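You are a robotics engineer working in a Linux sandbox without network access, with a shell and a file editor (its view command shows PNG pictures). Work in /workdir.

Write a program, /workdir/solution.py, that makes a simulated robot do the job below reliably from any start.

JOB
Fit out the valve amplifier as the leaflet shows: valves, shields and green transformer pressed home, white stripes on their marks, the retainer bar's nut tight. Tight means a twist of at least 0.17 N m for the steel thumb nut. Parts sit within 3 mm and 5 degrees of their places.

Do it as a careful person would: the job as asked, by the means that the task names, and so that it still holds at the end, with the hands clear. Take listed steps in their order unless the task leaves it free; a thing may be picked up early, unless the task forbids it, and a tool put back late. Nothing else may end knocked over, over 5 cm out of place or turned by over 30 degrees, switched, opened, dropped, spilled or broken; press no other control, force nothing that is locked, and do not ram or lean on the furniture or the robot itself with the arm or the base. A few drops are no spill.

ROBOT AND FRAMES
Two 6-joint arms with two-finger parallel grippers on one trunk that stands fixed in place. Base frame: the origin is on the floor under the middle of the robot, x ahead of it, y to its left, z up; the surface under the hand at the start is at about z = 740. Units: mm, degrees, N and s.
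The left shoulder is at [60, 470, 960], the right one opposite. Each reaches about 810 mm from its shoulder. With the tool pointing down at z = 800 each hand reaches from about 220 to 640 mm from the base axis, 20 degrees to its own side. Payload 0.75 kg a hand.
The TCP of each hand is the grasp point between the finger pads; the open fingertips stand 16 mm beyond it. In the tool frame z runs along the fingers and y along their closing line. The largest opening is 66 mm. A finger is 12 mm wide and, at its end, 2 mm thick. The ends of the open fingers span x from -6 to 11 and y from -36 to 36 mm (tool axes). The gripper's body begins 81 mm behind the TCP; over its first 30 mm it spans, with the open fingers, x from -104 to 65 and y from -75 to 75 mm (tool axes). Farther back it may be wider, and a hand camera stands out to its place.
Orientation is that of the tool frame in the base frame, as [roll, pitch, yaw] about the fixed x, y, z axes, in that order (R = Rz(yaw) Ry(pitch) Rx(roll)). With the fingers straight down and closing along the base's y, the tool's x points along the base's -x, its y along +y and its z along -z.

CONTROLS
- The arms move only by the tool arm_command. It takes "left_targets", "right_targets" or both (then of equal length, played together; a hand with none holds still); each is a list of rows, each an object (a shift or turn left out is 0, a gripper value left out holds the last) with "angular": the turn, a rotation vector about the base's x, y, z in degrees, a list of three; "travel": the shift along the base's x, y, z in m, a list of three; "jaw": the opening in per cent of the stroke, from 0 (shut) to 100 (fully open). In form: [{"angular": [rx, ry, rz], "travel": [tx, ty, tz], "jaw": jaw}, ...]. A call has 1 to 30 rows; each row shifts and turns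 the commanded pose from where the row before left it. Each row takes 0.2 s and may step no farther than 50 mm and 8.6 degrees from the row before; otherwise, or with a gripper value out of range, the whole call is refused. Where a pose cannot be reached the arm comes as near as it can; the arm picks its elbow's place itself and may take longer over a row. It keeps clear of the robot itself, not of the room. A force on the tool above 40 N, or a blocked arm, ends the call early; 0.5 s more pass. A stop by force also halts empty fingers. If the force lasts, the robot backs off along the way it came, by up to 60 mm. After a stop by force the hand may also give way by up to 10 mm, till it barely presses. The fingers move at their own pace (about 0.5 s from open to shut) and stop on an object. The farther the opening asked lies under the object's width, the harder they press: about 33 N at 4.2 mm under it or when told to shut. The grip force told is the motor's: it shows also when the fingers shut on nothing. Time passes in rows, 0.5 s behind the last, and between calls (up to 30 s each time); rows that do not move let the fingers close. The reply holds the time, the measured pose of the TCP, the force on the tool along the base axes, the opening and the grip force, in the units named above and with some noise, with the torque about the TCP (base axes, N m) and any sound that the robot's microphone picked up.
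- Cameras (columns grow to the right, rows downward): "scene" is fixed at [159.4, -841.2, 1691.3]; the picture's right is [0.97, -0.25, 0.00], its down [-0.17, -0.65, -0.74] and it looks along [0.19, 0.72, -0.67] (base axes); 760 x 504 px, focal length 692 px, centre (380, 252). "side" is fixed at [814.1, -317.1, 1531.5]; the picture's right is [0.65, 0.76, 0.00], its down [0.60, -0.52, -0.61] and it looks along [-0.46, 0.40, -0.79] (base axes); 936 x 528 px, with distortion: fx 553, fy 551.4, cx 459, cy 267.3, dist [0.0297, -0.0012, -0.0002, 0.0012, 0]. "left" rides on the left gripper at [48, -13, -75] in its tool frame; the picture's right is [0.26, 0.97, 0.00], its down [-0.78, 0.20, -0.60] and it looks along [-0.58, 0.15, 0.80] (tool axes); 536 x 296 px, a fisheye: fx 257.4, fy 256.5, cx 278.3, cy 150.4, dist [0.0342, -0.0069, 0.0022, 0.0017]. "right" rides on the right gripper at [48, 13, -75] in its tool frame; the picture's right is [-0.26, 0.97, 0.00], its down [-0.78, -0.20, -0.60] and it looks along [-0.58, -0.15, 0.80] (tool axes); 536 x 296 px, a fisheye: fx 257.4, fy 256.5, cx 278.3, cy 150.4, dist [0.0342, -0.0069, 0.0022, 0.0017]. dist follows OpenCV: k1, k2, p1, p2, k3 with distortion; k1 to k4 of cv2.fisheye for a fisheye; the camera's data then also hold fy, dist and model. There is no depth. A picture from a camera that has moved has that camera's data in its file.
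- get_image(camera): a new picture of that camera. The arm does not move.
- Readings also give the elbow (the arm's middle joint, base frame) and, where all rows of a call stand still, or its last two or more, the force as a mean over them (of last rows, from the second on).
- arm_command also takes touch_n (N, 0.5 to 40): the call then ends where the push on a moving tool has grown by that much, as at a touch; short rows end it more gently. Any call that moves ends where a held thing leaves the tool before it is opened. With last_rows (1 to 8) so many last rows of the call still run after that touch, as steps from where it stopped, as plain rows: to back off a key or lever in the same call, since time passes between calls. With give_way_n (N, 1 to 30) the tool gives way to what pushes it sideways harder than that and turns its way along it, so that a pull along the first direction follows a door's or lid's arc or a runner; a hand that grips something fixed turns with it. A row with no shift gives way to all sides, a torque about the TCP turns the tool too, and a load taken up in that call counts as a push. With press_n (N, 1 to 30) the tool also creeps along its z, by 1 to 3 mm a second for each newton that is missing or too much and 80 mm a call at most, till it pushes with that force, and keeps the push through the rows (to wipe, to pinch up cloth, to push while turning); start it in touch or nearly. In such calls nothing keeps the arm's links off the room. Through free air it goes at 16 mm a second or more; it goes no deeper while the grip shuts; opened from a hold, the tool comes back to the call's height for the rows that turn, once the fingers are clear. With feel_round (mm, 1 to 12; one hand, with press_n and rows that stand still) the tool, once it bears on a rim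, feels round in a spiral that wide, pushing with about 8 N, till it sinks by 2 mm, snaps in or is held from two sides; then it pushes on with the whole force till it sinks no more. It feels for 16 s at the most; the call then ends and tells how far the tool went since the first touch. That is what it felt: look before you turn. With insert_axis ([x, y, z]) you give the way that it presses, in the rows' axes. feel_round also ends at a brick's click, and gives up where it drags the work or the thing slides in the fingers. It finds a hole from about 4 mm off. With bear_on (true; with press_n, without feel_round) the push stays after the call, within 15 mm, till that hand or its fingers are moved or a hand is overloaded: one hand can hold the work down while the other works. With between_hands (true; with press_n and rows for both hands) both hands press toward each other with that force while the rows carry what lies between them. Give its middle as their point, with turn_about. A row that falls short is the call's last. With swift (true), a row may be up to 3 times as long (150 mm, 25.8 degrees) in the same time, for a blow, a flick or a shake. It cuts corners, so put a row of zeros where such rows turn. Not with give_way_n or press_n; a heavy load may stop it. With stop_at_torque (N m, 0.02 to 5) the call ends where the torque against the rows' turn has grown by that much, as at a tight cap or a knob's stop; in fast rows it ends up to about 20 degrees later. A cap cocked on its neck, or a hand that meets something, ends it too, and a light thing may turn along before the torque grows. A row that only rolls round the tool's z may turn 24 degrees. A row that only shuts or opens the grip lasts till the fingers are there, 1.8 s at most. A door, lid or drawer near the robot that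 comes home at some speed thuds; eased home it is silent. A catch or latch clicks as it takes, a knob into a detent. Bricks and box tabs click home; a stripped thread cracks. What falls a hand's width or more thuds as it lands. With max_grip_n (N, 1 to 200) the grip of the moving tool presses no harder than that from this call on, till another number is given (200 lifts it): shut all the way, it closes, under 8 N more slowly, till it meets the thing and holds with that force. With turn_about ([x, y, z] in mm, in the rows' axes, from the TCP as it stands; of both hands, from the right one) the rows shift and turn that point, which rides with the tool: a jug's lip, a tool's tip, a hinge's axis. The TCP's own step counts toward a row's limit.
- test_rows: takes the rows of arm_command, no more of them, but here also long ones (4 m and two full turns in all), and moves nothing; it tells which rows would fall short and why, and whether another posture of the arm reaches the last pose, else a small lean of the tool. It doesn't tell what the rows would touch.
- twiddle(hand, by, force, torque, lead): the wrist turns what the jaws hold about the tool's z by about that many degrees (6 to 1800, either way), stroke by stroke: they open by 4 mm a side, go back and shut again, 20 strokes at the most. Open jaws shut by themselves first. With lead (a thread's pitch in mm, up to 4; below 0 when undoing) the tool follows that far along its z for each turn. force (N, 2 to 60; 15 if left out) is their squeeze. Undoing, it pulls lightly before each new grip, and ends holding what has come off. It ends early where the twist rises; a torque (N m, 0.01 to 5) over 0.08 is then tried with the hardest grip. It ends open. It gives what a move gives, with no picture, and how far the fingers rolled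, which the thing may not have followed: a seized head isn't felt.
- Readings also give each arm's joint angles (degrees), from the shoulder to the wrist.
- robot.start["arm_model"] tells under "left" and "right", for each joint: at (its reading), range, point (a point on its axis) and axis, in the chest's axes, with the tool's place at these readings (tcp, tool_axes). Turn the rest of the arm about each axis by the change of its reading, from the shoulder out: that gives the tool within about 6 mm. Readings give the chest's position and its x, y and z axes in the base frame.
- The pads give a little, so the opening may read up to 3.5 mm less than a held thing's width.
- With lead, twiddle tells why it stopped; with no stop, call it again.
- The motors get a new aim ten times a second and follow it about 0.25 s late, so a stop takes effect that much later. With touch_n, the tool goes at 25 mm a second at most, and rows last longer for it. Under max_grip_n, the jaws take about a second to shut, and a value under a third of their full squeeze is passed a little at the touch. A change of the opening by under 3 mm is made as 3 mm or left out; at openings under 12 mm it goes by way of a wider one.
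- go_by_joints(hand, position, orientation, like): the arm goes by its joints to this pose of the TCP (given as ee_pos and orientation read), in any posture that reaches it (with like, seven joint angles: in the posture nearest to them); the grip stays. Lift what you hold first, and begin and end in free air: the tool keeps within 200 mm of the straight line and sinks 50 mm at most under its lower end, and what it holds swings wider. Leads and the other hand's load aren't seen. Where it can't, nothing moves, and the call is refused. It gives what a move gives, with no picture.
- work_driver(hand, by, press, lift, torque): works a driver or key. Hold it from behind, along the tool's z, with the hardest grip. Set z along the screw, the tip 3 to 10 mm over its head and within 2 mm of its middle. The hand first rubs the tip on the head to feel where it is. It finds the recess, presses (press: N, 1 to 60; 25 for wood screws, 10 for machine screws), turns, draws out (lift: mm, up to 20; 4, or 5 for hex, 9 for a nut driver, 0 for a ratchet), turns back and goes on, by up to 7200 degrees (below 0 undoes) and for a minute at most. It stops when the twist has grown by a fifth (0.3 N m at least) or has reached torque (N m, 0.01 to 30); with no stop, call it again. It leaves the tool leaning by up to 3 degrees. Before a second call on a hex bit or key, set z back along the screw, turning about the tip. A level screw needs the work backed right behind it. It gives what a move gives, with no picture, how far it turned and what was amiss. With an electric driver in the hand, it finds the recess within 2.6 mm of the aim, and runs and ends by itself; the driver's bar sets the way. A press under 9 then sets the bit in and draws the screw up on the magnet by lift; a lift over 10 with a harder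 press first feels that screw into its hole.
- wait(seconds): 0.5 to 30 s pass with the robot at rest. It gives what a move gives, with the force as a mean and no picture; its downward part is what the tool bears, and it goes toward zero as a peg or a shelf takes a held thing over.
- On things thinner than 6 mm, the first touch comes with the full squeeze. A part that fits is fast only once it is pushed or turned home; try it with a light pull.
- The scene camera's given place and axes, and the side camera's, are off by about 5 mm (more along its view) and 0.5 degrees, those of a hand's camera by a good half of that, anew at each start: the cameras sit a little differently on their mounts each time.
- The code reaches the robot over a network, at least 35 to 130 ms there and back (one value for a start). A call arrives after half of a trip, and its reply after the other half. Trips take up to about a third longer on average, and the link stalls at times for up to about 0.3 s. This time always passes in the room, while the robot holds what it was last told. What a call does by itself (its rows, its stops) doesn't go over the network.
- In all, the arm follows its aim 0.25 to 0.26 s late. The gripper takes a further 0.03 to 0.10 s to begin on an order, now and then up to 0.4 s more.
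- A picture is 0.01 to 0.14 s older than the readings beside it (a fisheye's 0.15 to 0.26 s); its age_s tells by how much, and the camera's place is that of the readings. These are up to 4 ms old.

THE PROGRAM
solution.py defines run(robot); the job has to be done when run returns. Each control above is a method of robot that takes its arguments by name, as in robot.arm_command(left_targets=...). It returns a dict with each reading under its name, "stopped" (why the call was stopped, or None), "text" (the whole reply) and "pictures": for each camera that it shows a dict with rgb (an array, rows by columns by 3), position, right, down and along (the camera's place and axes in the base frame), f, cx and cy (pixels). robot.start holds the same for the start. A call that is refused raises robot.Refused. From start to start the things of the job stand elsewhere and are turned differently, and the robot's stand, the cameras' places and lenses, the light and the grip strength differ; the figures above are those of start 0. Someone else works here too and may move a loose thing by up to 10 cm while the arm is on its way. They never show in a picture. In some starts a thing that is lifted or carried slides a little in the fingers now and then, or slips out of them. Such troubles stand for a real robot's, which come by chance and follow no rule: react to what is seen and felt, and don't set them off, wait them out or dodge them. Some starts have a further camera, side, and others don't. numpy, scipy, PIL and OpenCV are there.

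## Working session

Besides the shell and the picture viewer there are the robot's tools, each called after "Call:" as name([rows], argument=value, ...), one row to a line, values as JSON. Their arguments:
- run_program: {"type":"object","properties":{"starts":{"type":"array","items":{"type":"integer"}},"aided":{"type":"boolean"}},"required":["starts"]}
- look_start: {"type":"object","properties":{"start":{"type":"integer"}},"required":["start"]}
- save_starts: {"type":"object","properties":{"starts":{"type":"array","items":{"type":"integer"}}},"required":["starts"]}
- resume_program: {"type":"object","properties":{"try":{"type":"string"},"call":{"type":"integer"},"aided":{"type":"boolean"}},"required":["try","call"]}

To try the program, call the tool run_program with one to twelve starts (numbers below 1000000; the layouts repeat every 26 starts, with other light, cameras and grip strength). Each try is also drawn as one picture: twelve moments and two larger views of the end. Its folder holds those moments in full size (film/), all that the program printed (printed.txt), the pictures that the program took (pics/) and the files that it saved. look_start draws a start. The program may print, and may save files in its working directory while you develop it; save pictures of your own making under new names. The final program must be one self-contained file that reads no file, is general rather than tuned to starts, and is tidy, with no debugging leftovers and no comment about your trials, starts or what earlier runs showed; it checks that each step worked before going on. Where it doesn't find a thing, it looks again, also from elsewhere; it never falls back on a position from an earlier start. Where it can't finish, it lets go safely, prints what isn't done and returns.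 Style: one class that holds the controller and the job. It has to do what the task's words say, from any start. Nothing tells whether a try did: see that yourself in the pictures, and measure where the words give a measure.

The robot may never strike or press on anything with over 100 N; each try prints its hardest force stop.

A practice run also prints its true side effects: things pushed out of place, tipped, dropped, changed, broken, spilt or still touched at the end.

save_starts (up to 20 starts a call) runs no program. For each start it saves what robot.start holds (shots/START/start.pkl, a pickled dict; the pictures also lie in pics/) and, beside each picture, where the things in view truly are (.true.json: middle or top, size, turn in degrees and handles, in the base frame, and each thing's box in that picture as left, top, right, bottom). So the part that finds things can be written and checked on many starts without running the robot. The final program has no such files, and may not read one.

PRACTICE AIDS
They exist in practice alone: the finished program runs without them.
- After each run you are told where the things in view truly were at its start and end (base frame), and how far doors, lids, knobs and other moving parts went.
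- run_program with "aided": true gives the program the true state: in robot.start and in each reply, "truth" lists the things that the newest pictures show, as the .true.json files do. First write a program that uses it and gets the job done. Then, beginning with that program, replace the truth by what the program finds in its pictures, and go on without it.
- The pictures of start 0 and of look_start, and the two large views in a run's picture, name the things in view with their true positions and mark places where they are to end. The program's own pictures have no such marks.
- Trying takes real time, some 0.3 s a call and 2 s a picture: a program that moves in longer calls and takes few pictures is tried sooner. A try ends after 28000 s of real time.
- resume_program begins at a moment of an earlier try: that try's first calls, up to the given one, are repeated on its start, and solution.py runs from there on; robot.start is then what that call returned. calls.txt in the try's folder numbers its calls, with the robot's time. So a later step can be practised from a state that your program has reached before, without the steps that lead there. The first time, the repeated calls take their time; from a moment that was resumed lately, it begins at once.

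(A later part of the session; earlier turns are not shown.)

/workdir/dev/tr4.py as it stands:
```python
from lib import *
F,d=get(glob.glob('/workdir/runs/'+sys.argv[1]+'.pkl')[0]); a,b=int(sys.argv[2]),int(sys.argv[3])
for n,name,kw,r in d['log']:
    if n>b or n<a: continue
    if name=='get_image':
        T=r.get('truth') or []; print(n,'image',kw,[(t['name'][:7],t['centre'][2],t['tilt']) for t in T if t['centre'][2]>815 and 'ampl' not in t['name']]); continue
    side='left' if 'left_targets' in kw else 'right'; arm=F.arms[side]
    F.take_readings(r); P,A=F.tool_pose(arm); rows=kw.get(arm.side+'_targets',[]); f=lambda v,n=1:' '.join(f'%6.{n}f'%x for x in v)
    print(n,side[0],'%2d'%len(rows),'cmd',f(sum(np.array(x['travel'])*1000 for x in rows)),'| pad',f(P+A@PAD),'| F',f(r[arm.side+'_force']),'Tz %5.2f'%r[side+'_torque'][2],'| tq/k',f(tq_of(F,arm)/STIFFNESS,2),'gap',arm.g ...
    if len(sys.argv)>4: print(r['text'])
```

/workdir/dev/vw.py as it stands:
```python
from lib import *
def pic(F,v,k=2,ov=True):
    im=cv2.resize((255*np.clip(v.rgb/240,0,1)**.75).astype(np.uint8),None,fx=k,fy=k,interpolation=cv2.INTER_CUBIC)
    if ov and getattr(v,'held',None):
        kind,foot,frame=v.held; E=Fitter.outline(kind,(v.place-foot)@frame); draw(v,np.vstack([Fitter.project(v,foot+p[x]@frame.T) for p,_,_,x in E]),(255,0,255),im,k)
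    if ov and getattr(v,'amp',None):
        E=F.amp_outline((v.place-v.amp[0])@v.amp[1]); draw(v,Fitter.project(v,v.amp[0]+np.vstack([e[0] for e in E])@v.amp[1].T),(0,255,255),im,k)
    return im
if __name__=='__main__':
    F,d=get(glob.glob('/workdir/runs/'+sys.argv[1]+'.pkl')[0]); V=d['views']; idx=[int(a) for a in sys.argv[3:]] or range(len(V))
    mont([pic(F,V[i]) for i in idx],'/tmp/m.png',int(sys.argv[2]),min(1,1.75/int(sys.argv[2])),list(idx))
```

View /workdir/runs/047_start36/film.png

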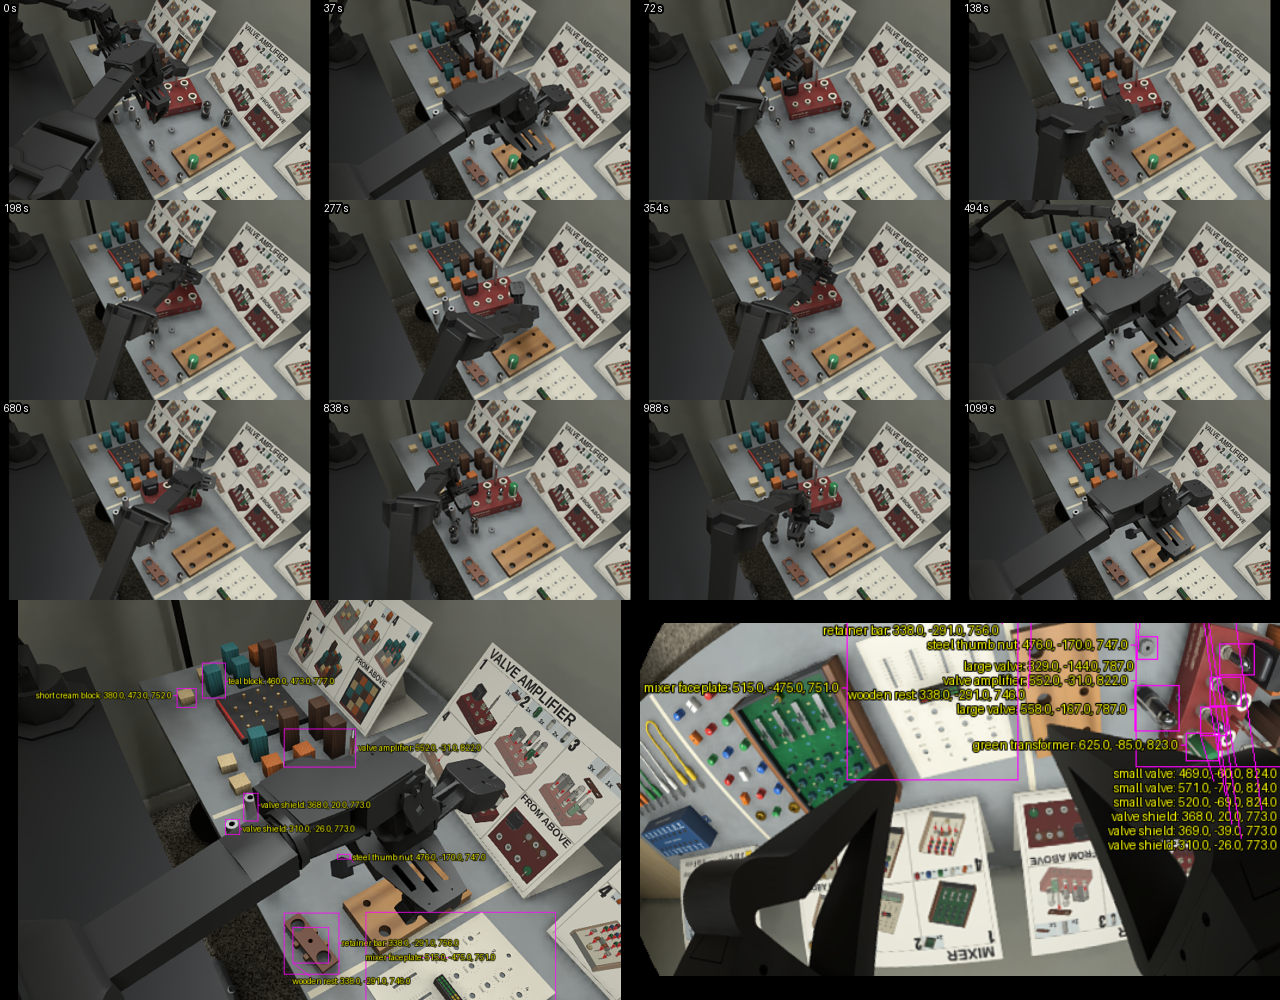

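```bash
cd /workdir/dev; export PYTHONPATH=$PYTHONPATH:.; python3 tr4.py 047_start36/m2 110 136 | cut -c1-200; python3 tr4.py 047_start36/m5 208 235 | cut -c1-200;  python3 tr4.py 047_start36/m6 238 262 | cut -c1-200; python3 vw.py 047_start36/m2 2 3 4
```

```text
110 r 15 cmd    7.4  105.4   24.2 | pad  645.1  -86.3  862.7 | F  -28.0  -15.6   -0.7 Tz -0.07 | tq/k  -0.29   0.87  -0.10   0.12   0.31   0.03 gap 31.3  
111 image {'camera': 'right'} [('large v', 865.0, 12)]
112 r 18 cmd  -15.6   64.2    2.5 | pad  633.6  -24.3  877.8 | F  -18.8  -17.9    7.0 Tz  0.20 | tq/k   0.64   1.99   0.05  -0.28  -0.65  -0.10 gap 31.3  
113 image {'camera': 'right'} [('large v', 880.0, 1)]
114 r  7 cmd   -2.7    6.1   -8.8 | pad  638.2  -22.4  875.6 | F  -18.7  -20.1    8.5 Tz  0.39 | tq/k   1.00   2.51   0.20  -0.20  -0.03   0.22 gap 31.3  
115 r  6 cmd   -6.2    3.2   22.5 | pad  637.4  -23.5  877.5 | F   30.8   14.5    3.1 Tz  0.00 | tq/k   1.56  -0.18   0.44  -0.25  -0.62  -0.30 gap 31.3  
116 r  6 cmd   -8.1    2.5   -4.1 | pad  635.9  -25.0  878.7 | F   31.1   11.2    5.4 Tz  0.00 | tq/k   2.20   0.37   0.58  -0.38  -0.73  -0.43 gap 31.3  
117 r  6 cmd   -9.5    1.8  -27.9 | pad  635.6  -25.4  879.4 | F   29.9    7.2   13.3 Tz  0.02 | tq/k   2.75   2.11   0.93  -0.70  -1.05  -0.76 gap 31.3  
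118 r  6 cmd   -7.9    3.0   -2.1 | pad  633.9  -26.7  880.9 | F   27.6    6.2   13.9 Tz  0.01 | tq/k   2.61   2.41   1.01  -0.56  -0.68  -0.62 gap 31.3  
119 r  6 cmd   -7.8    3.9   -2.2 | pad  631.2  -29.3  875.8 | F   27.4    8.1   11.8 Tz -0.15 | tq/k   2.29   1.92   0.93  -1.11  -1.04  -1.30 gap 31.3  
120 r  4 cmd   -0.2   -2.9   -3.4 | pad  626.7  -32.3  868.1 | F   12.8   -6.9   10.8 Tz  0.38 | tq/k   2.73   2.28   0.64  -1.10   0.29  -1.17 gap 31.3  
121 r  4 cmd   -0.8    3.4    2.5 | pad  626.0  -32.8  866.4 | F   -7.1  -21.3   11.2 Tz  0.41 | tq/k   2.58   2.59   0.18  -0.75   0.45  -0.78 gap 31.3  
122 r  4 cmd   -0.7    3.6    2.9 | pad  626.8  -31.6  865.9 | F   -9.9  -23.0   10.6 Tz  0.51 | tq/k   2.46   2.51   0.09  -0.70   0.53  -0.70 gap 31.3  
123 r  4 cmd   -1.2    3.0    1.7 | pad  627.3  -31.2  865.4 | F   -1.7  -18.5    9.1 Tz  0.46 | tq/k   2.79   2.12   0.21  -0.76   0.50  -0.80 gap 31.3  
124 r  4 cmd   -1.6    2.8    1.0 | pad  627.3  -30.5  865.0 | F  -13.4  -27.5   10.5 Tz  0.50 | tq/k   2.77   2.52  -0.03  -0.69   0.65  -0.71 gap 31.3  
125 r  4 cmd   -1.6    2.5    0.6 | pad  627.2  -28.7  864.9 | F   -7.3  -22.0    8.3 Tz  0.50 | tq/k   2.63   1.96   0.02  -0.47   0.47  -0.47 gap 31.3  
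126 r  4 cmd   -1.6    1.6   -0.3 | pad  627.2  -28.9  864.1 | F   -2.4  -20.2    8.3 Tz  0.39 | tq/k   3.01   1.96   0.14  -0.80   0.53  -0.87 gap 31.3  
127 r  4 cmd   -1.6    1.6   -0.3 | pad  626.2  -28.0  863.4 | F    6.6  -12.0    8.5 Tz  0.40 | tq/k   2.78   1.90   0.39  -0.40   0.40  -0.40 gap 31.3  
128 r  4 cmd   -1.1    1.1   -0.2 | pad  626.3  -28.2  863.2 | F   -1.5  -20.1    7.4 Tz  0.38 | tq/k   3.11   1.76   0.11  -0.43   0.55  -0.45 gap 31.3  
129 r  3 cmd    0.5    0.4    5.8 | pad  626.1  -28.3  863.3 | F   12.2   -5.4    6.6 Tz  0.09 | tq/k   2.51   1.18   0.36  -0.48  -0.53  -0.54 gap 31.3  
130 r  3 cmd   -0.4   -0.3   -4.5 | pad  626.0  -28.2  863.2 | F   -2.6  -18.9    8.5 Tz  0.18 | tq/k   2.84   1.74   0.05  -0.36  -0.33  -0.38 gap 31.3  
131 r  4 cmd    9.9  -17.9   -3.3 | pad  623.0  -29.7  859.5 | F   20.3   -1.9    8.0 Tz  0.00 | tq/k   3.02   1.72   0.73  -0.91   0.40  -1.04 gap 31.3  
132 r  3 cmd    0.9    0.8    3.0 | pad  622.4  -30.8  858.6 | F   -0.7  -17.0    7.5 Tz  0.28 | tq/k   2.72   1.72   0.15  -0.71   0.34  -0.74 gap 31.3  
133 r  3 cmd    1.7   -1.9    1.3 | pad  622.4  -30.6  858.3 | F   16.7    0.3    5.8 Tz  0.35 | tq/k   2.02   1.00   0.49  -0.46  -0.46  -0.44 gap 31.3  
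134 r  3 cmd   -0.2   -0.1   -4.5 | pad  622.6  -30.7  858.5 | F    4.3   -9.2    8.8 Tz  0.35 | tq/k   2.01   1.70   0.29  -0.37  -0.47  -0.35 gap 31.3  
135 r  6 cmd    2.5    2.7   76.1 | pad  613.6  -29.7  867.3 | F   21.9    1.9  -14.7 Tz -0.03 | tq/k   2.62  -3.14  -0.25  -0.26   0.40  -0.30 gap 31.3  
136 image {'camera': 'right'} [('large v', 868.0, 10)]
208 image {'camera': 'right'} [('large v', 868.0, 12)]
209 r 12 cmd   15.1   70.2    6.2 | pad  633.5   -6.7  897.2 | F  -11.8  -11.2   12.2 Tz -0.03 | tq/k   0.17   2.88   0.35  -0.66  -0.68  -0.52 gap 31.3  
210 image {'camera': 'right'} [('large v', 898.0, 3)]
211 r 10 cmd   -2.4   -1.2  -15.9 | pad  634.9   -4.7  896.2 | F   -9.9   -8.1   18.0 Tz -0.08 | tq/k  -0.04   3.97   0.62  -0.60  -0.99  -0.48 gap 31.3  
212 r  9 cmd   -2.9   -4.3    0.4 | pad  634.4   -6.0  898.7 | F   19.2   19.6   16.9 Tz -0.48 | tq/k  -0.36   2.85   1.04  -0.92  -1.11  -1.06 gap 31.3  
213 r  8 cmd   -4.5   -5.4   -6.5 | pad  632.8   -8.6  901.9 | F   16.6   23.2   13.1 Tz -0.76 | tq/k  -1.23   2.15   0.98  -1.28  -1.01  -1.52 gap 31.3  
214 r  9 cmd   -8.1   -6.6  -22.6 | pad  630.8  -11.6  903.7 | F   16.5   16.2   11.1 Tz -0.47 | tq/k  -0.17   1.93   0.89  -1.67  -0.21  -1.92 gap 31.3  
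215 r  9 cmd   -6.8   -7.3  -27.8 | pad  628.2  -13.9  904.8 | F   -0.6   -3.5   34.8 Tz  0.53 | tq/k   0.27   6.96   1.40  -1.45   1.51  -1.69 gap 31.3  
216 r 10 cmd    0.4   -0.9   19.5 | pad  625.6  -17.7  905.8 | F    5.7    2.8   28.7 Tz  0.07 | tq/k   0.31   5.62   1.31  -1.24   0.89  -1.50 gap 31.3  
217 r  4 cmd    0.5   -2.1   -4.5 | pad  625.6  -17.4  906.8 | F   10.3    6.8   30.2 Tz -0.33 | tq/k   0.45   5.89   1.51  -1.92   0.83  -2.18 gap 31.3  
218 r  4 cmd   -2.3    0.2   -4.8 | pad  625.4  -17.6  905.8 | F   16.8    8.7   28.1 Tz -0.41 | tq/k   1.05   5.49   1.59  -1.91   0.64  -2.18 gap 31.3  
219 r  4 cmd   -1.7    0.1   -3.4 | pad  625.1  -17.9  905.4 | F    8.9    3.3   30.3 Tz -0.39 | tq/k   0.83   5.99   1.48  -1.88   0.53  -2.18 gap 31.3  
220 r  4 cmd   -1.1    0.2   -1.9 | pad  625.3  -17.7  905.5 | F   11.2    6.3   31.9 Tz -0.36 | tq/k   0.64   6.24   1.61  -1.92   0.72  -2.22 gap 31.3  
221 r  4 cmd   -1.3    0.3   -1.8 | pad  625.1  -17.8  904.7 | F   11.8    2.5   30.7 Tz -0.30 | tq/k   1.32   6.01   1.51  -1.91   0.75  -2.22 gap 31.3  
222 r  4 cmd   -0.9    0.1   -1.4 | pad  625.0  -17.9  905.4 | F   18.3   10.1   30.3 Tz -0.39 | tq/k   0.99   5.95   1.76  -1.89   0.50  -2.22 gap 31.3  
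223 r  4 cmd   -0.8    0.5   -0.8 | pad  624.7  -17.9  904.8 | F   13.0    4.5   28.7 Tz -0.58 | tq/k   1.26   5.74   1.54  -2.06   0.15  -2.41 gap 31.3  
224 r  4 cmd    5.6    4.7   54.8 | pad  617.5  -23.3  886.8 | F   16.6    8.0    7.5 Tz -0.36 | tq/k   1.07   1.59   0.82  -0.81  -0.36  -0.96 gap 31.3  
225 r  3 cmd   -0.3   -0.2   -3.6 | pad  617.5  -23.4  886.8 | F   16.6    7.4    9.3 Tz -0.20 | tq/k   1.10   1.76   0.80  -0.83   0.33  -0.95 gap 31.3  
226 r  3 cmd   -0.2   -0.1   -1.9 | pad  617.3  -23.7  886.7 | F    2.8   -1.6   11.1 Tz -0.28 | tq/k   0.74   2.30   0.54  -0.51  -0.28  -0.60 gap 31.3  
227 r  4 cmd    4.8    1.8    5.7 | pad  619.4  -23.0  887.6 | F   -8.0  -10.2   13.6 Tz  0.48 | tq/k   0.37   2.58   0.19  -0.06   0.74  -0.21 gap 31.3  
228 r  4 cmd    0.1   -2.1   -0.5 | pad  619.4  -23.2  887.1 | F   -5.3   -3.7   13.3 Tz -0.26 | tq/k  -0.01   2.77   0.45  -0.73  -0.29  -0.89 gap 31.3  
229 r  4 cmd   -0.7    3.5    0.2 | pad  619.8  -22.8  887.8 | F   -3.2   -7.3   14.0 Tz  0.48 | tq/k   0.55   2.66   0.35  -0.05   0.78  -0.18 gap 31.3  
230 r  4 cmd   -3.4    2.8   -0.5 | pad  620.1  -22.4  887.8 | F    2.2   -4.2   10.7 Tz -0.04 | tq/k   0.99   2.26   0.48  -0.39  -0.26  -0.56 gap 31.3  
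231 r  4 cmd    2.4   -5.7    0.8 | pad  619.6  -22.8  887.1 | F    6.1    4.8    9.5 Tz -0.65 | tq/k   0.30   2.07   0.67  -0.97  -0.68  -1.08 gap 31.3  
232 r  4 cmd    1.6    2.7   -0.5 | pad  620.3  -22.4  887.6 | F   -0.6   -3.1   13.1 Tz  0.36 | tq/k   0.27   2.52   0.45  -0.30   0.63  -0.51 gap 31.3  
233 r  4 cmd   -4.2    3.8    0.4 | pad  620.3  -22.3  887.6 | F    1.6   -3.7   10.2 Tz -0.25 | tq/k   0.91   2.19   0.47  -0.44  -0.48  -0.55 gap 31.3  
234 r  5 cmd    1.7    3.3   76.4 | pad  614.4  -22.9  894.8 | F    9.7    5.4  -10.1 Tz -0.02 | tq/k   0.45  -1.94  -0.11  -0.07  -0.35  -0.15 gap 31.3  
235 image {'camera': 'right'} [('large v', 896.0, 19)]
238 r 15 cmd  -38.0   49.7   -6.3 | pad  553.6    6.2  860.8 | F    5.0    2.3    1.7 Tz  0.22 | tq/k   0.13   0.22   0.14  -0.20  -0.42  -0.18 gap 31.3  
239 image {'camera': 'right'} [('large v', 861.0, 1)]
240 r  4 cmd    4.8   -0.7   -2.9 | pad  556.2    3.5  852.6 | F  -17.5  -13.5    3.1 Tz  0.21 | tq/k   0.14   0.83  -0.27  -0.15  -0.40  -0.15 gap 31.3  
241 r  2 cmd    2.3    1.9   27.4 | pad  557.7    4.1  853.6 | F   -1.3   -2.1   -4.4 Tz  0.11 | tq/k   0.17  -0.96  -0.26   0.17  -0.15   0.13 gap 31.3  
242 r  4 cmd   -1.2    1.2   -0.7 | pad  559.4    5.3  856.0 | F    2.8    2.5   -4.9 Tz -0.13 | tq/k  -0.04  -1.05  -0.15   0.27   0.28   0.22 gap 31.3  
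243 r  4 cmd   -1.1    0.3   -0.3 | pad  557.7    5.3  856.1 | F   -6.4   -4.6   -5.0 Tz -0.15 | tq/k   0.07  -0.90  -0.33   0.30   0.38   0.32 gap 31.3  
244 r  3 cmd   -2.3   -1.6  -27.3 | pad  557.5    6.2  852.1 | F  -16.3  -10.8    3.4 Tz -0.16 | tq/k  -0.08   0.99  -0.15  -0.02   0.26  -0.02 gap 31.3  
245 r  3 cmd   -0.6   -0.4   -5.7 | pad  556.5    5.3  846.3 | F  -19.1  -13.9    3.1 Tz -0.24 | tq/k   0.16   0.96  -0.23  -0.12   0.37  -0.11 gap 31.3  
246 r  3 cmd   -0.5   -0.4   -4.5 | pad  556.8    5.5  843.0 | F   -8.9   -6.8    5.2 Tz  0.23 | tq/k  -0.00   1.15   0.03   0.26  -0.30   0.26 gap 31.3  
247 r  3 cmd    0.3    0.2   -3.4 | pad  557.2    5.7  840.6 | F   -7.2   -7.2    3.8 Tz  0.25 | tq/k   0.28   0.80  -0.04  -0.02  -0.45  -0.05 gap 31.3  
248 r  3 cmd    0.0   -0.3   -2.8 | pad  557.4    5.7  840.6 | F    0.5   -2.4    6.1 Tz  0.31 | tq/k   0.38   1.15   0.20   0.33  -0.59   0.10 gap 31.3  
249 r  3 cmd    0.5   -3.4   -5.4 | pad  557.5    5.4  840.1 | F    2.5    1.8    5.5 Tz -0.10 | tq/k   0.03   1.23   0.34   0.13   0.26   0.18 gap 31.3  
250 image {'camera': 'right'} [('large v', 841.0, 1)]
251 r  6 cmd   -0.4    0.7   22.7 | pad  557.1    4.5  840.6 | F   15.3   11.6   -3.7 Tz  0.17 | tq/k   0.16  -0.94   0.24  -0.05  -0.30  -0.01 gap 31.3  
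252 r  2 cmd   -0.2   -1.1  -14.2 | pad  557.0    4.7  840.5 | F   10.6    6.8    2.4 Tz  0.16 | tq/k   0.30   0.32   0.34   0.02  -0.39   0.02 gap 31.3  
253 r  2 cmd    0.0    0.0    0.0 | pad  557.7    2.6  838.8 | F    4.2    1.5    0.2 Tz -0.03 | tq/k   0.35   0.03   0.11  -0.13   0.02  -0.14 gap 41.5  
254 r  8 cmd   -1.7    1.5   97.9 | pad  555.3    0.6  905.1 | F   -0.2   -1.9   -7.7 Tz -0.14 | tq/k   0.34  -1.45  -0.35  -0.11   0.33  -0.14 gap 41.5  
255 r  1 cmd    0.0    0.0    0.0 | pad  555.5    0.6  905.7 | F    0.4    0.4   -8.5 Tz -0.17 | tq/k   0.06  -1.65  -0.35  -0.15   0.40  -0.18 gap 41.5  
256 r 11 cmd   -0.4    4.0  -29.0 | pad  558.6    8.0  912.7 | F    4.7    1.7    4.9 Tz  0.25 | tq/k   0.19   0.82   0.25   0.22  -0.40   0.18 gap 41.5  
257 r  2 cmd   -0.3   -3.2   26.6 | pad  554.8    7.4  911.2 | F   -2.7   -1.6   -4.6 Tz -0.19 | tq/k   0.03  -0.81  -0.21  -0.09   0.37  -0.01 gap 41.5  
258 r  2 cmd    2.5   -2.7    0.0 | pad  556.5    4.5  911.3 | F    2.4    2.9   -4.3 Tz -0.22 | tq/k  -0.15  -0.99  -0.15   0.08   0.37   0.03 gap 41.5  
259 r  5 cmd    0.8    1.2  -13.3 | pad  557.0    2.7  893.0 | F   25.0   15.8   -4.6 Tz  0.25 | tq/k   0.13  -1.85   0.10   0.17  -0.41   0.11 gap 41.5  
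260 r  5 cmd    1.1    1.3  -41.0 | pad  556.3    2.3  881.2 | F   -8.5   -6.8    3.8 Tz  0.25 | tq/k   0.09   0.97  -0.00   0.19  -0.39   0.14 gap 41.5  
261 r  5 cmd    2.7    2.2  -11.6 | pad  558.5    3.6  874.2 | F   -7.8   -7.2    1.3 Tz -0.44 | tq/k   0.53   0.62  -0.02   0.11   0.74   0.06 gap 40.5  stopped in row 5 (right hand): the force on th
262 r  9 cmd   -2.6    0.8  121.1 | pad  562.0    4.4  968.0 | F   -0.5   -0.4   -7.1 Tz -0.17 | tq/k   0.08  -1.42  -0.32  -0.13   0.35  -0.04 gap 41.5  
```

View /tmp/m.png

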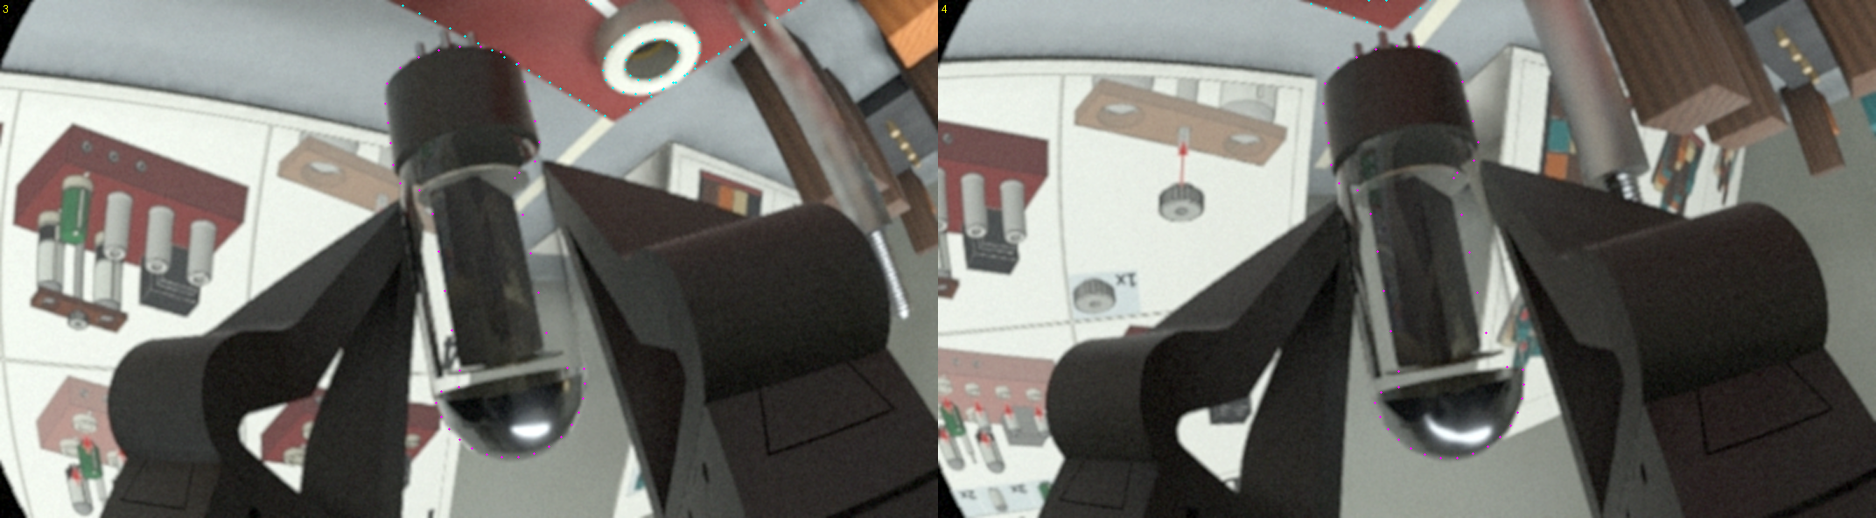

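```bash
cd /workdir/dev; export PYTHONPATH=$PYTHONPATH:.; (python3 feas3.py $(seq 0 12) > /tmp/f1.txt 2>&1 &  python3 feas3.py $(seq 13 25) > /tmp/f2.txt 2>&1; wait); cat /tmp/f1.txt /tmp/f2.txt | cut -c1-330
```

```text
Still running in the background as job /tmp/bash_jobs.1000/15bd3bb6e7c4 (pid 10020).
```

```bash
cd /workdir; grep -v "^dump\|settle\|regrip\|swivel" runs/047_start40/printed.txt | cut -c1-220 | head -190
```

```text
  #67 read_stripe(0) doubt 8.0 dir -155.2 true (-155.0, 0)
  #67 read_stripe(0) doubt inf dir -1.8 true (-89.0, 0)
  #67 read_stripe(0) doubt inf dir 2.8 true (103.0, 0)
  #67 take_stock(0) bar[352.,-116.,751.]1.10 green[450.,-204.,751.]1.24 large[630.,-50.,740.]1.09 large[678.,-235.,740.]1.03 shield[361.,79.,740.]1.27 shield[342.,9.,740.]1.25 shield[340.,151.,740.]1.18 small[525.,-257.,
  #67 next_move(0) ==== large (74.0, 41.0): large at [678.,-235.,740.] right merit 8.4 lean 40 head 55 h 44 aside None t 80
  #70 confirm(0) v0 score 0.87 moved [-1.5,0.2,0.2] z 739.8 tilt [-0.2,-0.1]
  #78 confirm(0) v1 score 0.93 moved [-0.6,-0.5,0.9] z 740.8 tilt [-0.2,-0.2]
  #78 read_stripe(0) doubt inf dir 2.8 true (103.0, 0)
  #82 inspect(1) v2 share 0.81/0.81 change [0.2,0.5,-0.1,-0.,-0.] gap 31.5
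  #84 inspect(1) v3 share 0.65/0.56 change [0.1,0.9,-0.2,-0.,-0.] gap 31.5
  #84 sight_again(0) fit 0.56 share 0.95 n 140 off [-0.6,-0.5,0.2] [0.2,-0.3,-0.1] | true-est (tool x,y,z) [0.5,1.1,-1.5] tilt 0 est [-0.,0.2]
  #86 inspect(1) v4 share 0.72/0.72 change [-0.,0.6,0.1,-0.1,-0.] gap 31.5
  #86 sight_again(0) fit 0.72 share 0.93 n 272 off [-0.6,-0.6,0.1] [0.2,-0.2,-0.] | true-est (tool x,y,z) [0.4,0.9,-1.6] tilt 0 est [0.1,-0.3]
  #89 aim_over(1) [1.,1.,5.1]
  #92 touch_down(3) [-0.6,-0.5,-2.]
  #95 touch_down(3) [0.4,0.5,3.]
  #96 inspect(1) v5 share 0.72/0.62 change [-0.1,0.7,-0.1,0.1,0.] gap 31.5
  #96 read_stripe(0) doubt inf dir 14.5 true (115.0, 1)
  #125 inspect(1) v6 share 0.62/0.58 change [0.,1.,0.1,-0.4,0.] gap 31.5
  #125 read_stripe(0) doubt inf dir -44.3 true (56.0, 1)
  #136 touch_down(1) [-4.8,-1.7,-7.]
  #143 inspect(1) v7 share 0.58/0.37 change [-0.2,0.9,-1.,-1.1,-0.] gap 31.9
  #143 read_stripe(0) doubt inf dir -120.0 true (-22.0, 2)
  #158 inspect(1) v8 share 0.37/0.67 change [-0.3,1.8,0.3,0.4,0.] gap 31.5
  #158 read_stripe(0) doubt 1.1 dir -86.2 true (-88.0, 0)
  #173 inspect(1) v9 share 0.67/0.74 change [-0.2,0.1,0.,1.3,0.] gap 31.5
  #173 read_stripe(0) doubt 1.3 dir -173.4 true (-175.0, 1)
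  #175 touch_down(2) [-1.1,0.4,1.7]
   HEARD 179 ['heard: snap']
  #179 press(4) True [-2.2,0.7,-1.9] turn -0.9 from -0.8
  #184 sight_again(0) fit 0.74 share 0.85 n 118 off [-0.1,-0.3,0.3] [0.2,-0.1,0.2]
  #184 read_stripe(0) doubt 1.4 dir -175.2 true (-175.0, 0)
  #184 stripe_miss(2) -2.8 fit 0.83 true -2.0
  #187 sight_again(0) fit 0.83 share 0.84 n 194 off [-0.4,-0.3,0.2] [-0.1,0.,0.]
  #194 sight_again(0) fit 0.83 share 0.80 n 353 off [-0.6,-0.3,0.] [-0.,0.1,0.1]
  #194 read_stripe(0) doubt 1.3 dir -172.6 true (-175.0, 0)
   HEARD 197 ['heard: pop']
   SUSPECTS [('large', (74.0, 41.0))]
  #199 touch_down(2) [-0.2,0.5,1.8]
   HEARD 202 ['heard: snap']
  #202 press(3) True [-0.,0.3,-0.5] turn 3.3 from 3.0
  #207 sight_again(0) fit 0.83 share 0.77 n 128 off [-1.,-0.7,0.7] [-0.1,-0.2,-0.2]
  #207 read_stripe(0) doubt 2.6 dir -173.1 true (-172.0, 0)
  #207 stripe_miss(2) -0.3 fit 0.89 true 1.0
  #207 advance(140) state vaam:822/-83 lava:840/-82
  #207 next_move(0) ==== large (0.0, 41.0): large at [630.,-50.,740.] right merit 4.8 lean 60 head 66 h 74 aside [415.,-83.,740.] t 318
  #210 confirm(0) v0 score 1.09 moved [-0.4,-0.,-0.1] z 740.0 tilt [-0.2,0.]
  #218 confirm(0) v1 score 1.09 moved [-0.8,-0.9,1.] z 741.0 tilt [-0.5,-0.1]
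  #218 read_stripe(0) doubt 3.0 dir -88.1 true (-89.0, 0)
  #223 inspect(1) v2 share 0.83/0.83 change [-0.,1.1,0.6,-0.4,0.] gap 31.5
  #226 inspect(1) v3 share 0.77/0.78 change [0.1,-0.6,0.5,0.4,-0.] gap 31.5
  #230 touch_down(3) [3.7,-0.8,13.6]
  #233 advance(26) state vaam:822/-83 lava:840/-82
  #233 next_move(0) ==== large (0.0, 41.0): large at [419.,-84.,742.] left merit 8.7 lean 35 head -22 h 59 aside None t 361
  #238 confirm(0) v0 score 0.68 moved [0.2,-0.1,-1.7] z 739.9 tilt [-0.2,0.1]
  #250 confirm(0) v1 score 0.77 moved [1.6,-0.2,0.5] z 740.4 tilt [-0.2,-0.]
  #250 read_stripe(0) doubt 3.6 dir -149.4 true (-150.0, 0)
  #256 inspect(1) v2 share 0.56/0.43 change [0.1,-0.3,1.,0.5,-0.] gap 31.3
  #258 inspect(1) v3 share 0.56/0.68 change [0.,-0.1,0.2,0.3,-0.] gap 31.3
  #258 sight_again(0) fit 0.68 share 0.94 n 87 off [0.1,0.4,-0.3] [-0.2,-0.4,-0.2] | true-est (tool x,y,z) [-0.7,0.3,-1.1] tilt 0 est [-0.3,0.6]
  #260 inspect(1) v4 share 0.69/0.71 change [0.1,0.3,0.2,0.6,-0.] gap 31.3
  #260 sight_again(0) fit 0.71 share 0.89 n 131 off [0.6,0.3,-1.] [-1.,-0.8,-0.4] | true-est (tool x,y,z) [-1.2,1.1,-1.6] tilt 1 est [0.9,-0.]
  #264 aim_over(3) [0.1,0.1,3.1]
  #267 touch_down(3) [-1.2,0.7,-1.6]
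  #270 touch_down(3) [1.2,-0.5,3.4]
  #271 inspect(1) v5 share 0.71/0.62 change [-0.1,-0.1,0.5,0.4,0.1] gap 31.3
  #271 read_stripe(0) doubt 3.6 dir 178.6 true (179.0, 1)
  #283 inspect(1) v6 share 0.62/0.76 change [0.,0.2,0.5,0.6,0.] gap 31.3
  #283 read_stripe(0) doubt 0.9 dir 179.3 true (179.0, 1)
  #296 inspect(1) v7 share 0.76/0.64 change [-0.1,-0.1,0.6,0.1,0.1] gap 31.3
  #296 read_stripe(0) doubt 1.1 dir -172.8 true (-173.0, 1)
  #298 touch_down(2) [-0.6,0.1,2.5]
   HEARD 302 ['heard: snap']
  #302 press(4) True [-1.7,0.7,-0.8] turn 0.4 from 0.1
  #307 sight_again(0) fit 0.64 share 0.70 n 77 off [-0.5,0.3,0.9] [0.1,-0.,0.1]
  #307 read_stripe(0) doubt 0.9 dir -172.6 true (-173.0, 0)
  #307 stripe_miss(2) -0.0 fit 0.87 true 0.0
  #307 advance(74) state vaam:822/-83 lava:840/-83 lava:840/-82
  #307 next_move(0) ==== small (26.0, -41.0): small at [525.,-257.,741.] right merit 10.2 lean 20 head -270 h 43 aside None t 462
  #312 confirm(0) v0 score 0.43 moved [0.,0.,0.] z 740.9 tilt [-0.,0.]
  advance raised: a small valve is not where it was
small valve: a small valve is not where it was
  #377 confirm(0) v26 score 1.10 moved [0.1,-0.3,-0.2] z 751.1 tilt [0.3,0.1]
  #377 confirm(0) v26 score 1.21 moved [-0.,-1.,-0.] z 751.5 tilt [-0.5,0.5]
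  #377 confirm(0) v21 score 1.24 moved [-0.5,-0.3,0.6] z 740.4 tilt [0.4,0.1]
  #377 confirm(0) v21 score 1.24 moved [-0.1,-0.1,0.] z 739.7 tilt [0.3,-0.]
  #377 confirm(0) v21 score 1.19 moved [-0.1,-0.8,0.5] z 740.5 tilt [0.1,0.4]
  #377 confirm(0) v26 score 1.04 moved [0.1,-0.3,-0.4] z 740.6 tilt [0.,0.]
  #377 confirm(0) v26 score 0.91 moved [-0.5,-1.,1.] z 748.4 tilt [52.7,-22.5]
  #377 confirm(0) v27 score 1.09 moved [-0.2,0.3,1.5] z 739.7 tilt [0.,-0.]
  #377 look_again(64) bar[352.,-116.,751.]1.10 green[450.,-205.,751.]1.21 shield[360.,79.,740.]1.24 shield[341.,9.,740.]1.24 shield[340.,150.,740.]1.19 small[355.,-46.,741.]1.04 small[362.,-160.,748.]0.91 nut[317.,-307.,
  #377 next_move(0) ==== small (26.0, -41.0): small at [525.,-257.,741.] right merit 10.2 lean 20 head -270 h 43 aside None t 570
  #380 confirm(0) v28 score 0.50 moved [-7.6,-7.7,-0.6] z 740.0 tilt [-0.1,0.]
  #385 confirm(0) v29 score 0.38 moved [0.,0.,0.] z 740.0 tilt [-0.1,0.]
  #388 inspect(1) v30 share 0.48/0.54 change [-0.,0.3,0.3,-0.3,0.] gap 19.3
  #390 inspect(1) v31 share 0.60/0.42 change [0.,-0.4,0.6,-0.1,0.] gap 19.3
  #390 sight_again(0) fit 0.42 share 0.90 n 188 off [-0.1,0.1,0.1] [0.1,-0.1,-0.1] | true-est (tool x,y,z) [8.4,-0.3,-0.4] tilt 2 est [-0.,0.1]
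  #392 inspect(1) v32 share 0.54/0.71 change [-0.,-1.3,0.,-0.2,0.] gap 19.3
  #392 sight_again(0) fit 0.71 share 0.88 n 367 off [-0.3,0.2,0.2] [0.2,-0.2,0.] | true-est (tool x,y,z) [8.5,1.,-0.4] tilt 2 est [-0.,-0.2]
  #395 aim_over(2) [0.4,0.9,4.3]
  #399 touch_down(4) [-0.2,1.2,4.8]
  #406 seek(7) False [2.6,2.2,0.9]
  advance raised: the small valve did not go into its socket
small valve: the small valve did not go into its socket
  #408 inspect(1) v33 share 0.64/0.82 change [0.1,0.2,0.9,-0.2,-0.] gap 19.1
  #410 inspect(1) v0 share 0.48/0.85 change [0.,0.4,0.3,0.1,-0.] gap 19.1 SLIP [-8.2,0.2,1.5]
  #410 sight_again(0) fit 0.85 share 0.88 n 182 off [-0.4,-0.,0.2] [0.,0.,-0.2] | true-est (tool x,y,z) [1.8,0.3,-1.1] tilt 1 est [2.3,-1.9]
  #412 inspect(1) v1 share 0.81/0.85 change [0.,0.2,0.2,-0.1,0.] gap 19.1
  #412 sight_again(0) fit 0.85 share 0.87 n 367 off [-0.4,-0.,0.1] [0.2,-0.1,-0.1] | true-est (tool x,y,z) [1.5,0.,-1.5] tilt 3 est [-0.1,-0.3]
  #418 aim_over(3) [0.9,0.7,5.1]
  #423 touch_down(5) [-1.7,-0.3,0.5]
  #430 seek(7) False [0.4,0.4,-3.2]
  #432 touch_down(2) [0.1,0.3,2.]
   HEARD 436 ['heard: snap']
  #436 press(4) True [-0.8,-0.7,-1.7] turn 38.2 from 37.9
  #439 advance(31) state vaam:822/-83 lava:840/-83 lava:840/-82 smva:824
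  #439 next_move(0) ==== green (80.0, -41.0): green at [450.,-205.,751.] right merit 10.4 lean 15 head 85 h 42 aside None t 675
  #442 confirm(0) v0 score 0.91 moved [-1.4,-0.,0.4] z 751.9 tilt [-0.5,0.4]
  #447 confirm(0) v1 score 1.14 moved [0.2,1.3,-1.6] z 750.3 tilt [-0.5,0.3]
  #447 read_stripe(0) doubt 4.2 dir -160.3 true (-155.0, 0)
  #451 inspect(1) v2 share 0.85/0.85 change [0.3,1.1,0.7,0.5,-0.] gap 31.7
  #453 inspect(1) v3 share 0.85/0.85 change [0.1,-0.2,0.2,0.8,-0.] gap 31.7
  #453 sight_again(0) fit 0.85 share 0.87 n 102 off [-0.7,0.4,0.7] [0.5,-0.4,0.1] | true-est (tool x,y,z) [-0.4,-0.2,0.1] tilt 0 est [-0.3,0.7]
  #455 inspect(1) v4 share 0.77/0.77 change [0.1,0.6,-0.1,0.1,-0.] gap 31.7
  #455 sight_again(0) fit 0.77 share 0.77 n 138 off [-1.4,0.3,1.3] [0.6,-0.,0.2] | true-est (tool x,y,z) [-0.8,-0.8,1.1] tilt 1 est [-0.6,-1.2]
  #460 aim_over(4) [0.8,1.,4.3]
  #465 touch_down(5) [-0.1,-0.1,-4.4]
  #468 touch_down(3) [0.8,1.1,0.3]
  #469 inspect(1) v5 share 0.77/0.67 change [0.2,-0.2,0.3,0.9,-0.] gap 31.7
  #469 read_stripe(0) doubt 4.1 dir 178.9 true (-175.0, 1)
  #484 inspect(1) v6 share 0.67/0.55 change [0.2,-0.9,0.8,-0.,-0.] gap 31.7
  #484 read_stripe(0) doubt 1.0 dir -175.2 true (-174.0, 0)
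  #486 inspect(1) v7 share 0.55/0.60 change [0.2,-1.,0.9,0.2,-0.] gap 31.7
  #486 read_stripe(0) doubt 1.0 dir -173.1 true (-171.0, 0)
  #488 touch_down(2) [0.2,-0.9,2.5]
   HEARD 492 ['heard: snap']
  #492 press(4) True [0.3,-1.1,-1.2] turn -0.6 from -0.5
  #497 sight_again(0) fit 0.60 share 0.73 n 125 off [-0.1,0.1,0.9] [0.3,-1.1,0.3]
  #497 read_stripe(0) doubt 1.6 dir -171.3 true (-172.0, 0)
  #497 stripe_miss(2) 1.1 fit 0.81 true 1.0
  #497 advance(58) state vaam:822/-83 lava:840/-83 lava:840/-82 smva:824 grtr:823/-82
  #497 next_move(0) ==== small (-26.0, -41.0): small at [355.,-46.,741.] left merit 10.0 lean 15 head -75 h 27 aside None t 749
  #502 confirm(0) v0 score 0.70 moved [-0.6,7.4,-0.6] z 740.0 tilt [-0.,-0.]
  #508 confirm(0) v1 score 0.63 moved [-0.4,0.5,1.3] z 741.3 tilt [0.,-0.]
  #515 inspect(1) v2 share 0.52/0.74 change [0.,-0.3,0.5,0.1,-0.] gap 19.3 SLIP [-5.1,-0.2,-2.]
  #517 inspect(1) v3 share 0.77/0.74 change [-0.,0.1,-0.5,-0.3,-0.] gap 19.3
  #517 sight_again(0) fit 0.74 share 0.93 n 97 off [-0.,0.5,0.2] [0.4,-0.3,-0.1] | true-est (tool x,y,z) [4.8,-0.4,-3.6] tilt 2 est [-0.7,0.1]
  #519 inspect(1) v4 share 0.73/0.62 change [0.,0.,0.3,-0.2,0.] gap 19.3
  #519 sight_again(0) fit 0.62 share 0.86 n 134 off [0.,0.4,0.] [0.4,-0.2,-0.2] | true-est (tool x,y,z) [4.4,0.2,-4.4] tilt 3 est [-0.,0.1]
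  #524 aim_over(4) [0.8,-0.9,5.9]
  #526 touch_down(2) [0.7,-1.,9.3]
  #533 seek(7) False [-1.6,1.7,3.8]
  advance raised: the small valve did not go into its socket
small valve: the small valve did not go into its socket
  #535 inspect(1) v5 share 0.85/0.75 change [0.,-0.4,-0.3,0.7,0.] gap 19.3
  #537 inspect(1) v0 share 0.63/0.75 change [-0.,0.1,-0.1,0.,0.] gap 19.3
  #537 sight_again(0) fit 0.75 share 0.89 n 89 off [0.,0.4,0.1] [0.4,-0.3,-0.1] | true-est (tool x,y,z) [6.1,-0.2,-4.2] tilt 11 est [-0.6,0.5]
  #539 inspect(1) v1 share 0.88/0.75 change [-0.,-0.9,-0.5,0.7,0.] gap 19.3
  #539 sight_again(0) fit 0.75 share 0.86 n 133 off [0.1,0.3,-0.1] [0.4,-0.2,-0.2] | true-est (tool x,y,z) [5.3,0.8,-4.1] tilt 11 est [0.4,-0.4]
  #546 aim_over(6) [0.2,-0.7,4.8]
  #548 touch_down(2) [-0.1,-0.9,7.5]
  #549 seek(1) True [-1.,0.2,1.4]
  #552 touch_down(3) [-0.3,0.3,6.1]
  advance raised: the small valve did not go into its socket
small valve: the small valve did not go into its socket
  #554 inspect(1) v2 share 0.81/0.84 change [0.,-0.5,0.1,0.2,0.] gap 19.3
  #556 inspect(1) v0 share 0.74/0.71 change [0.,0.,0.1,-0.3,-0.] gap 19.3
  #562 touch_down(5) [0.1,-2.,16.3]
  #565 advance(11) state vaam:822/-83 lava:840/-83 lava:840/-82 smva:824 grtr:823/-82
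  #565 next_move(0) ==== small (-26.0, -41.0): small at [395.,-25.,743.] left merit 10.4 lean 15 head -30 h 43 aside None t 850
  #568 confirm(0) v0 score 1.01 moved [1.7,-1.4,-3.] z 740.0 tilt [-0.,0.]
  #572 touch_down(1) [-0.3,0.3,0.4]
  #576 confirm(0) v1 score 0.90 moved [0.4,0.1,-0.9] z 739.1 tilt [-0.1,0.]
  #580 inspect(1) v2 share 0.73/0.78 change [-0.2,0.2,-1.5,-0.,-0.] gap 19.3
  #582 inspect(1) v3 share 0.78/0.64 change [0.1,-0.1,0.2,0.5,-0.] gap 19.3
  #582 sight_again(0) fit 0.64 share 0.81 n 88 off [0.8,0.4,-0.7] [0.1,-0.5,0.4] | true-est (tool x,y,z) [-0.4,0.1,-0.9] tilt 0 est [0.3,0.3]
  #584 inspect(1) v4 share 0.68/0.68 change [-0.1,0.8,-0.7,-0.1,0.] gap 19.3
  #584 sight_again(0) fit 0.68 share 0.74 n 138 off [-0.1,0.4,0.1] [0.4,-0.4,-0.2] | true-est (tool x,y,z) [-0.6,-1.3,1.6] tilt 0 est [-0.5,0.6]
  #587 aim_over(1) [1.2,-1.4,5.6]
  #590 touch_down(3) [-0.,-0.1,-1.6]
  #592 touch_down(2) [0.3,-0.5,0.9]
  #594 touch_down(2) [0.4,-0.4,1.6]
   HEARD 598 ['heard: snap']
  #598 press(4) True [0.8,-0.1,-1.4] turn 82.4 from 82.5
  #601 advance(36) state vaam:822/-83 lava:840/-83 lava:840/-82 smva:824 smva:824 grtr:823/-82
  #601 next_move(0) ==== small (-78.0, -41.0): small at [362.,-160.,748.] right merit 0.8 lean 55 head -23 h 30 aside None t 901
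  #606 confirm(0) v0 score 0.87 moved [50.2,-24.7,2.9] z 751.3 tilt [-50.2,27.6]
  advance raised: a small valve lies the other way round
small valve: a small valve lies the other way round
  #607 next_move(0) ==== small (-78.0, -41.0): small at [412.,-185.,751.] right merit 5.2 lean -55 head -29 h 30 aside None t 929
```

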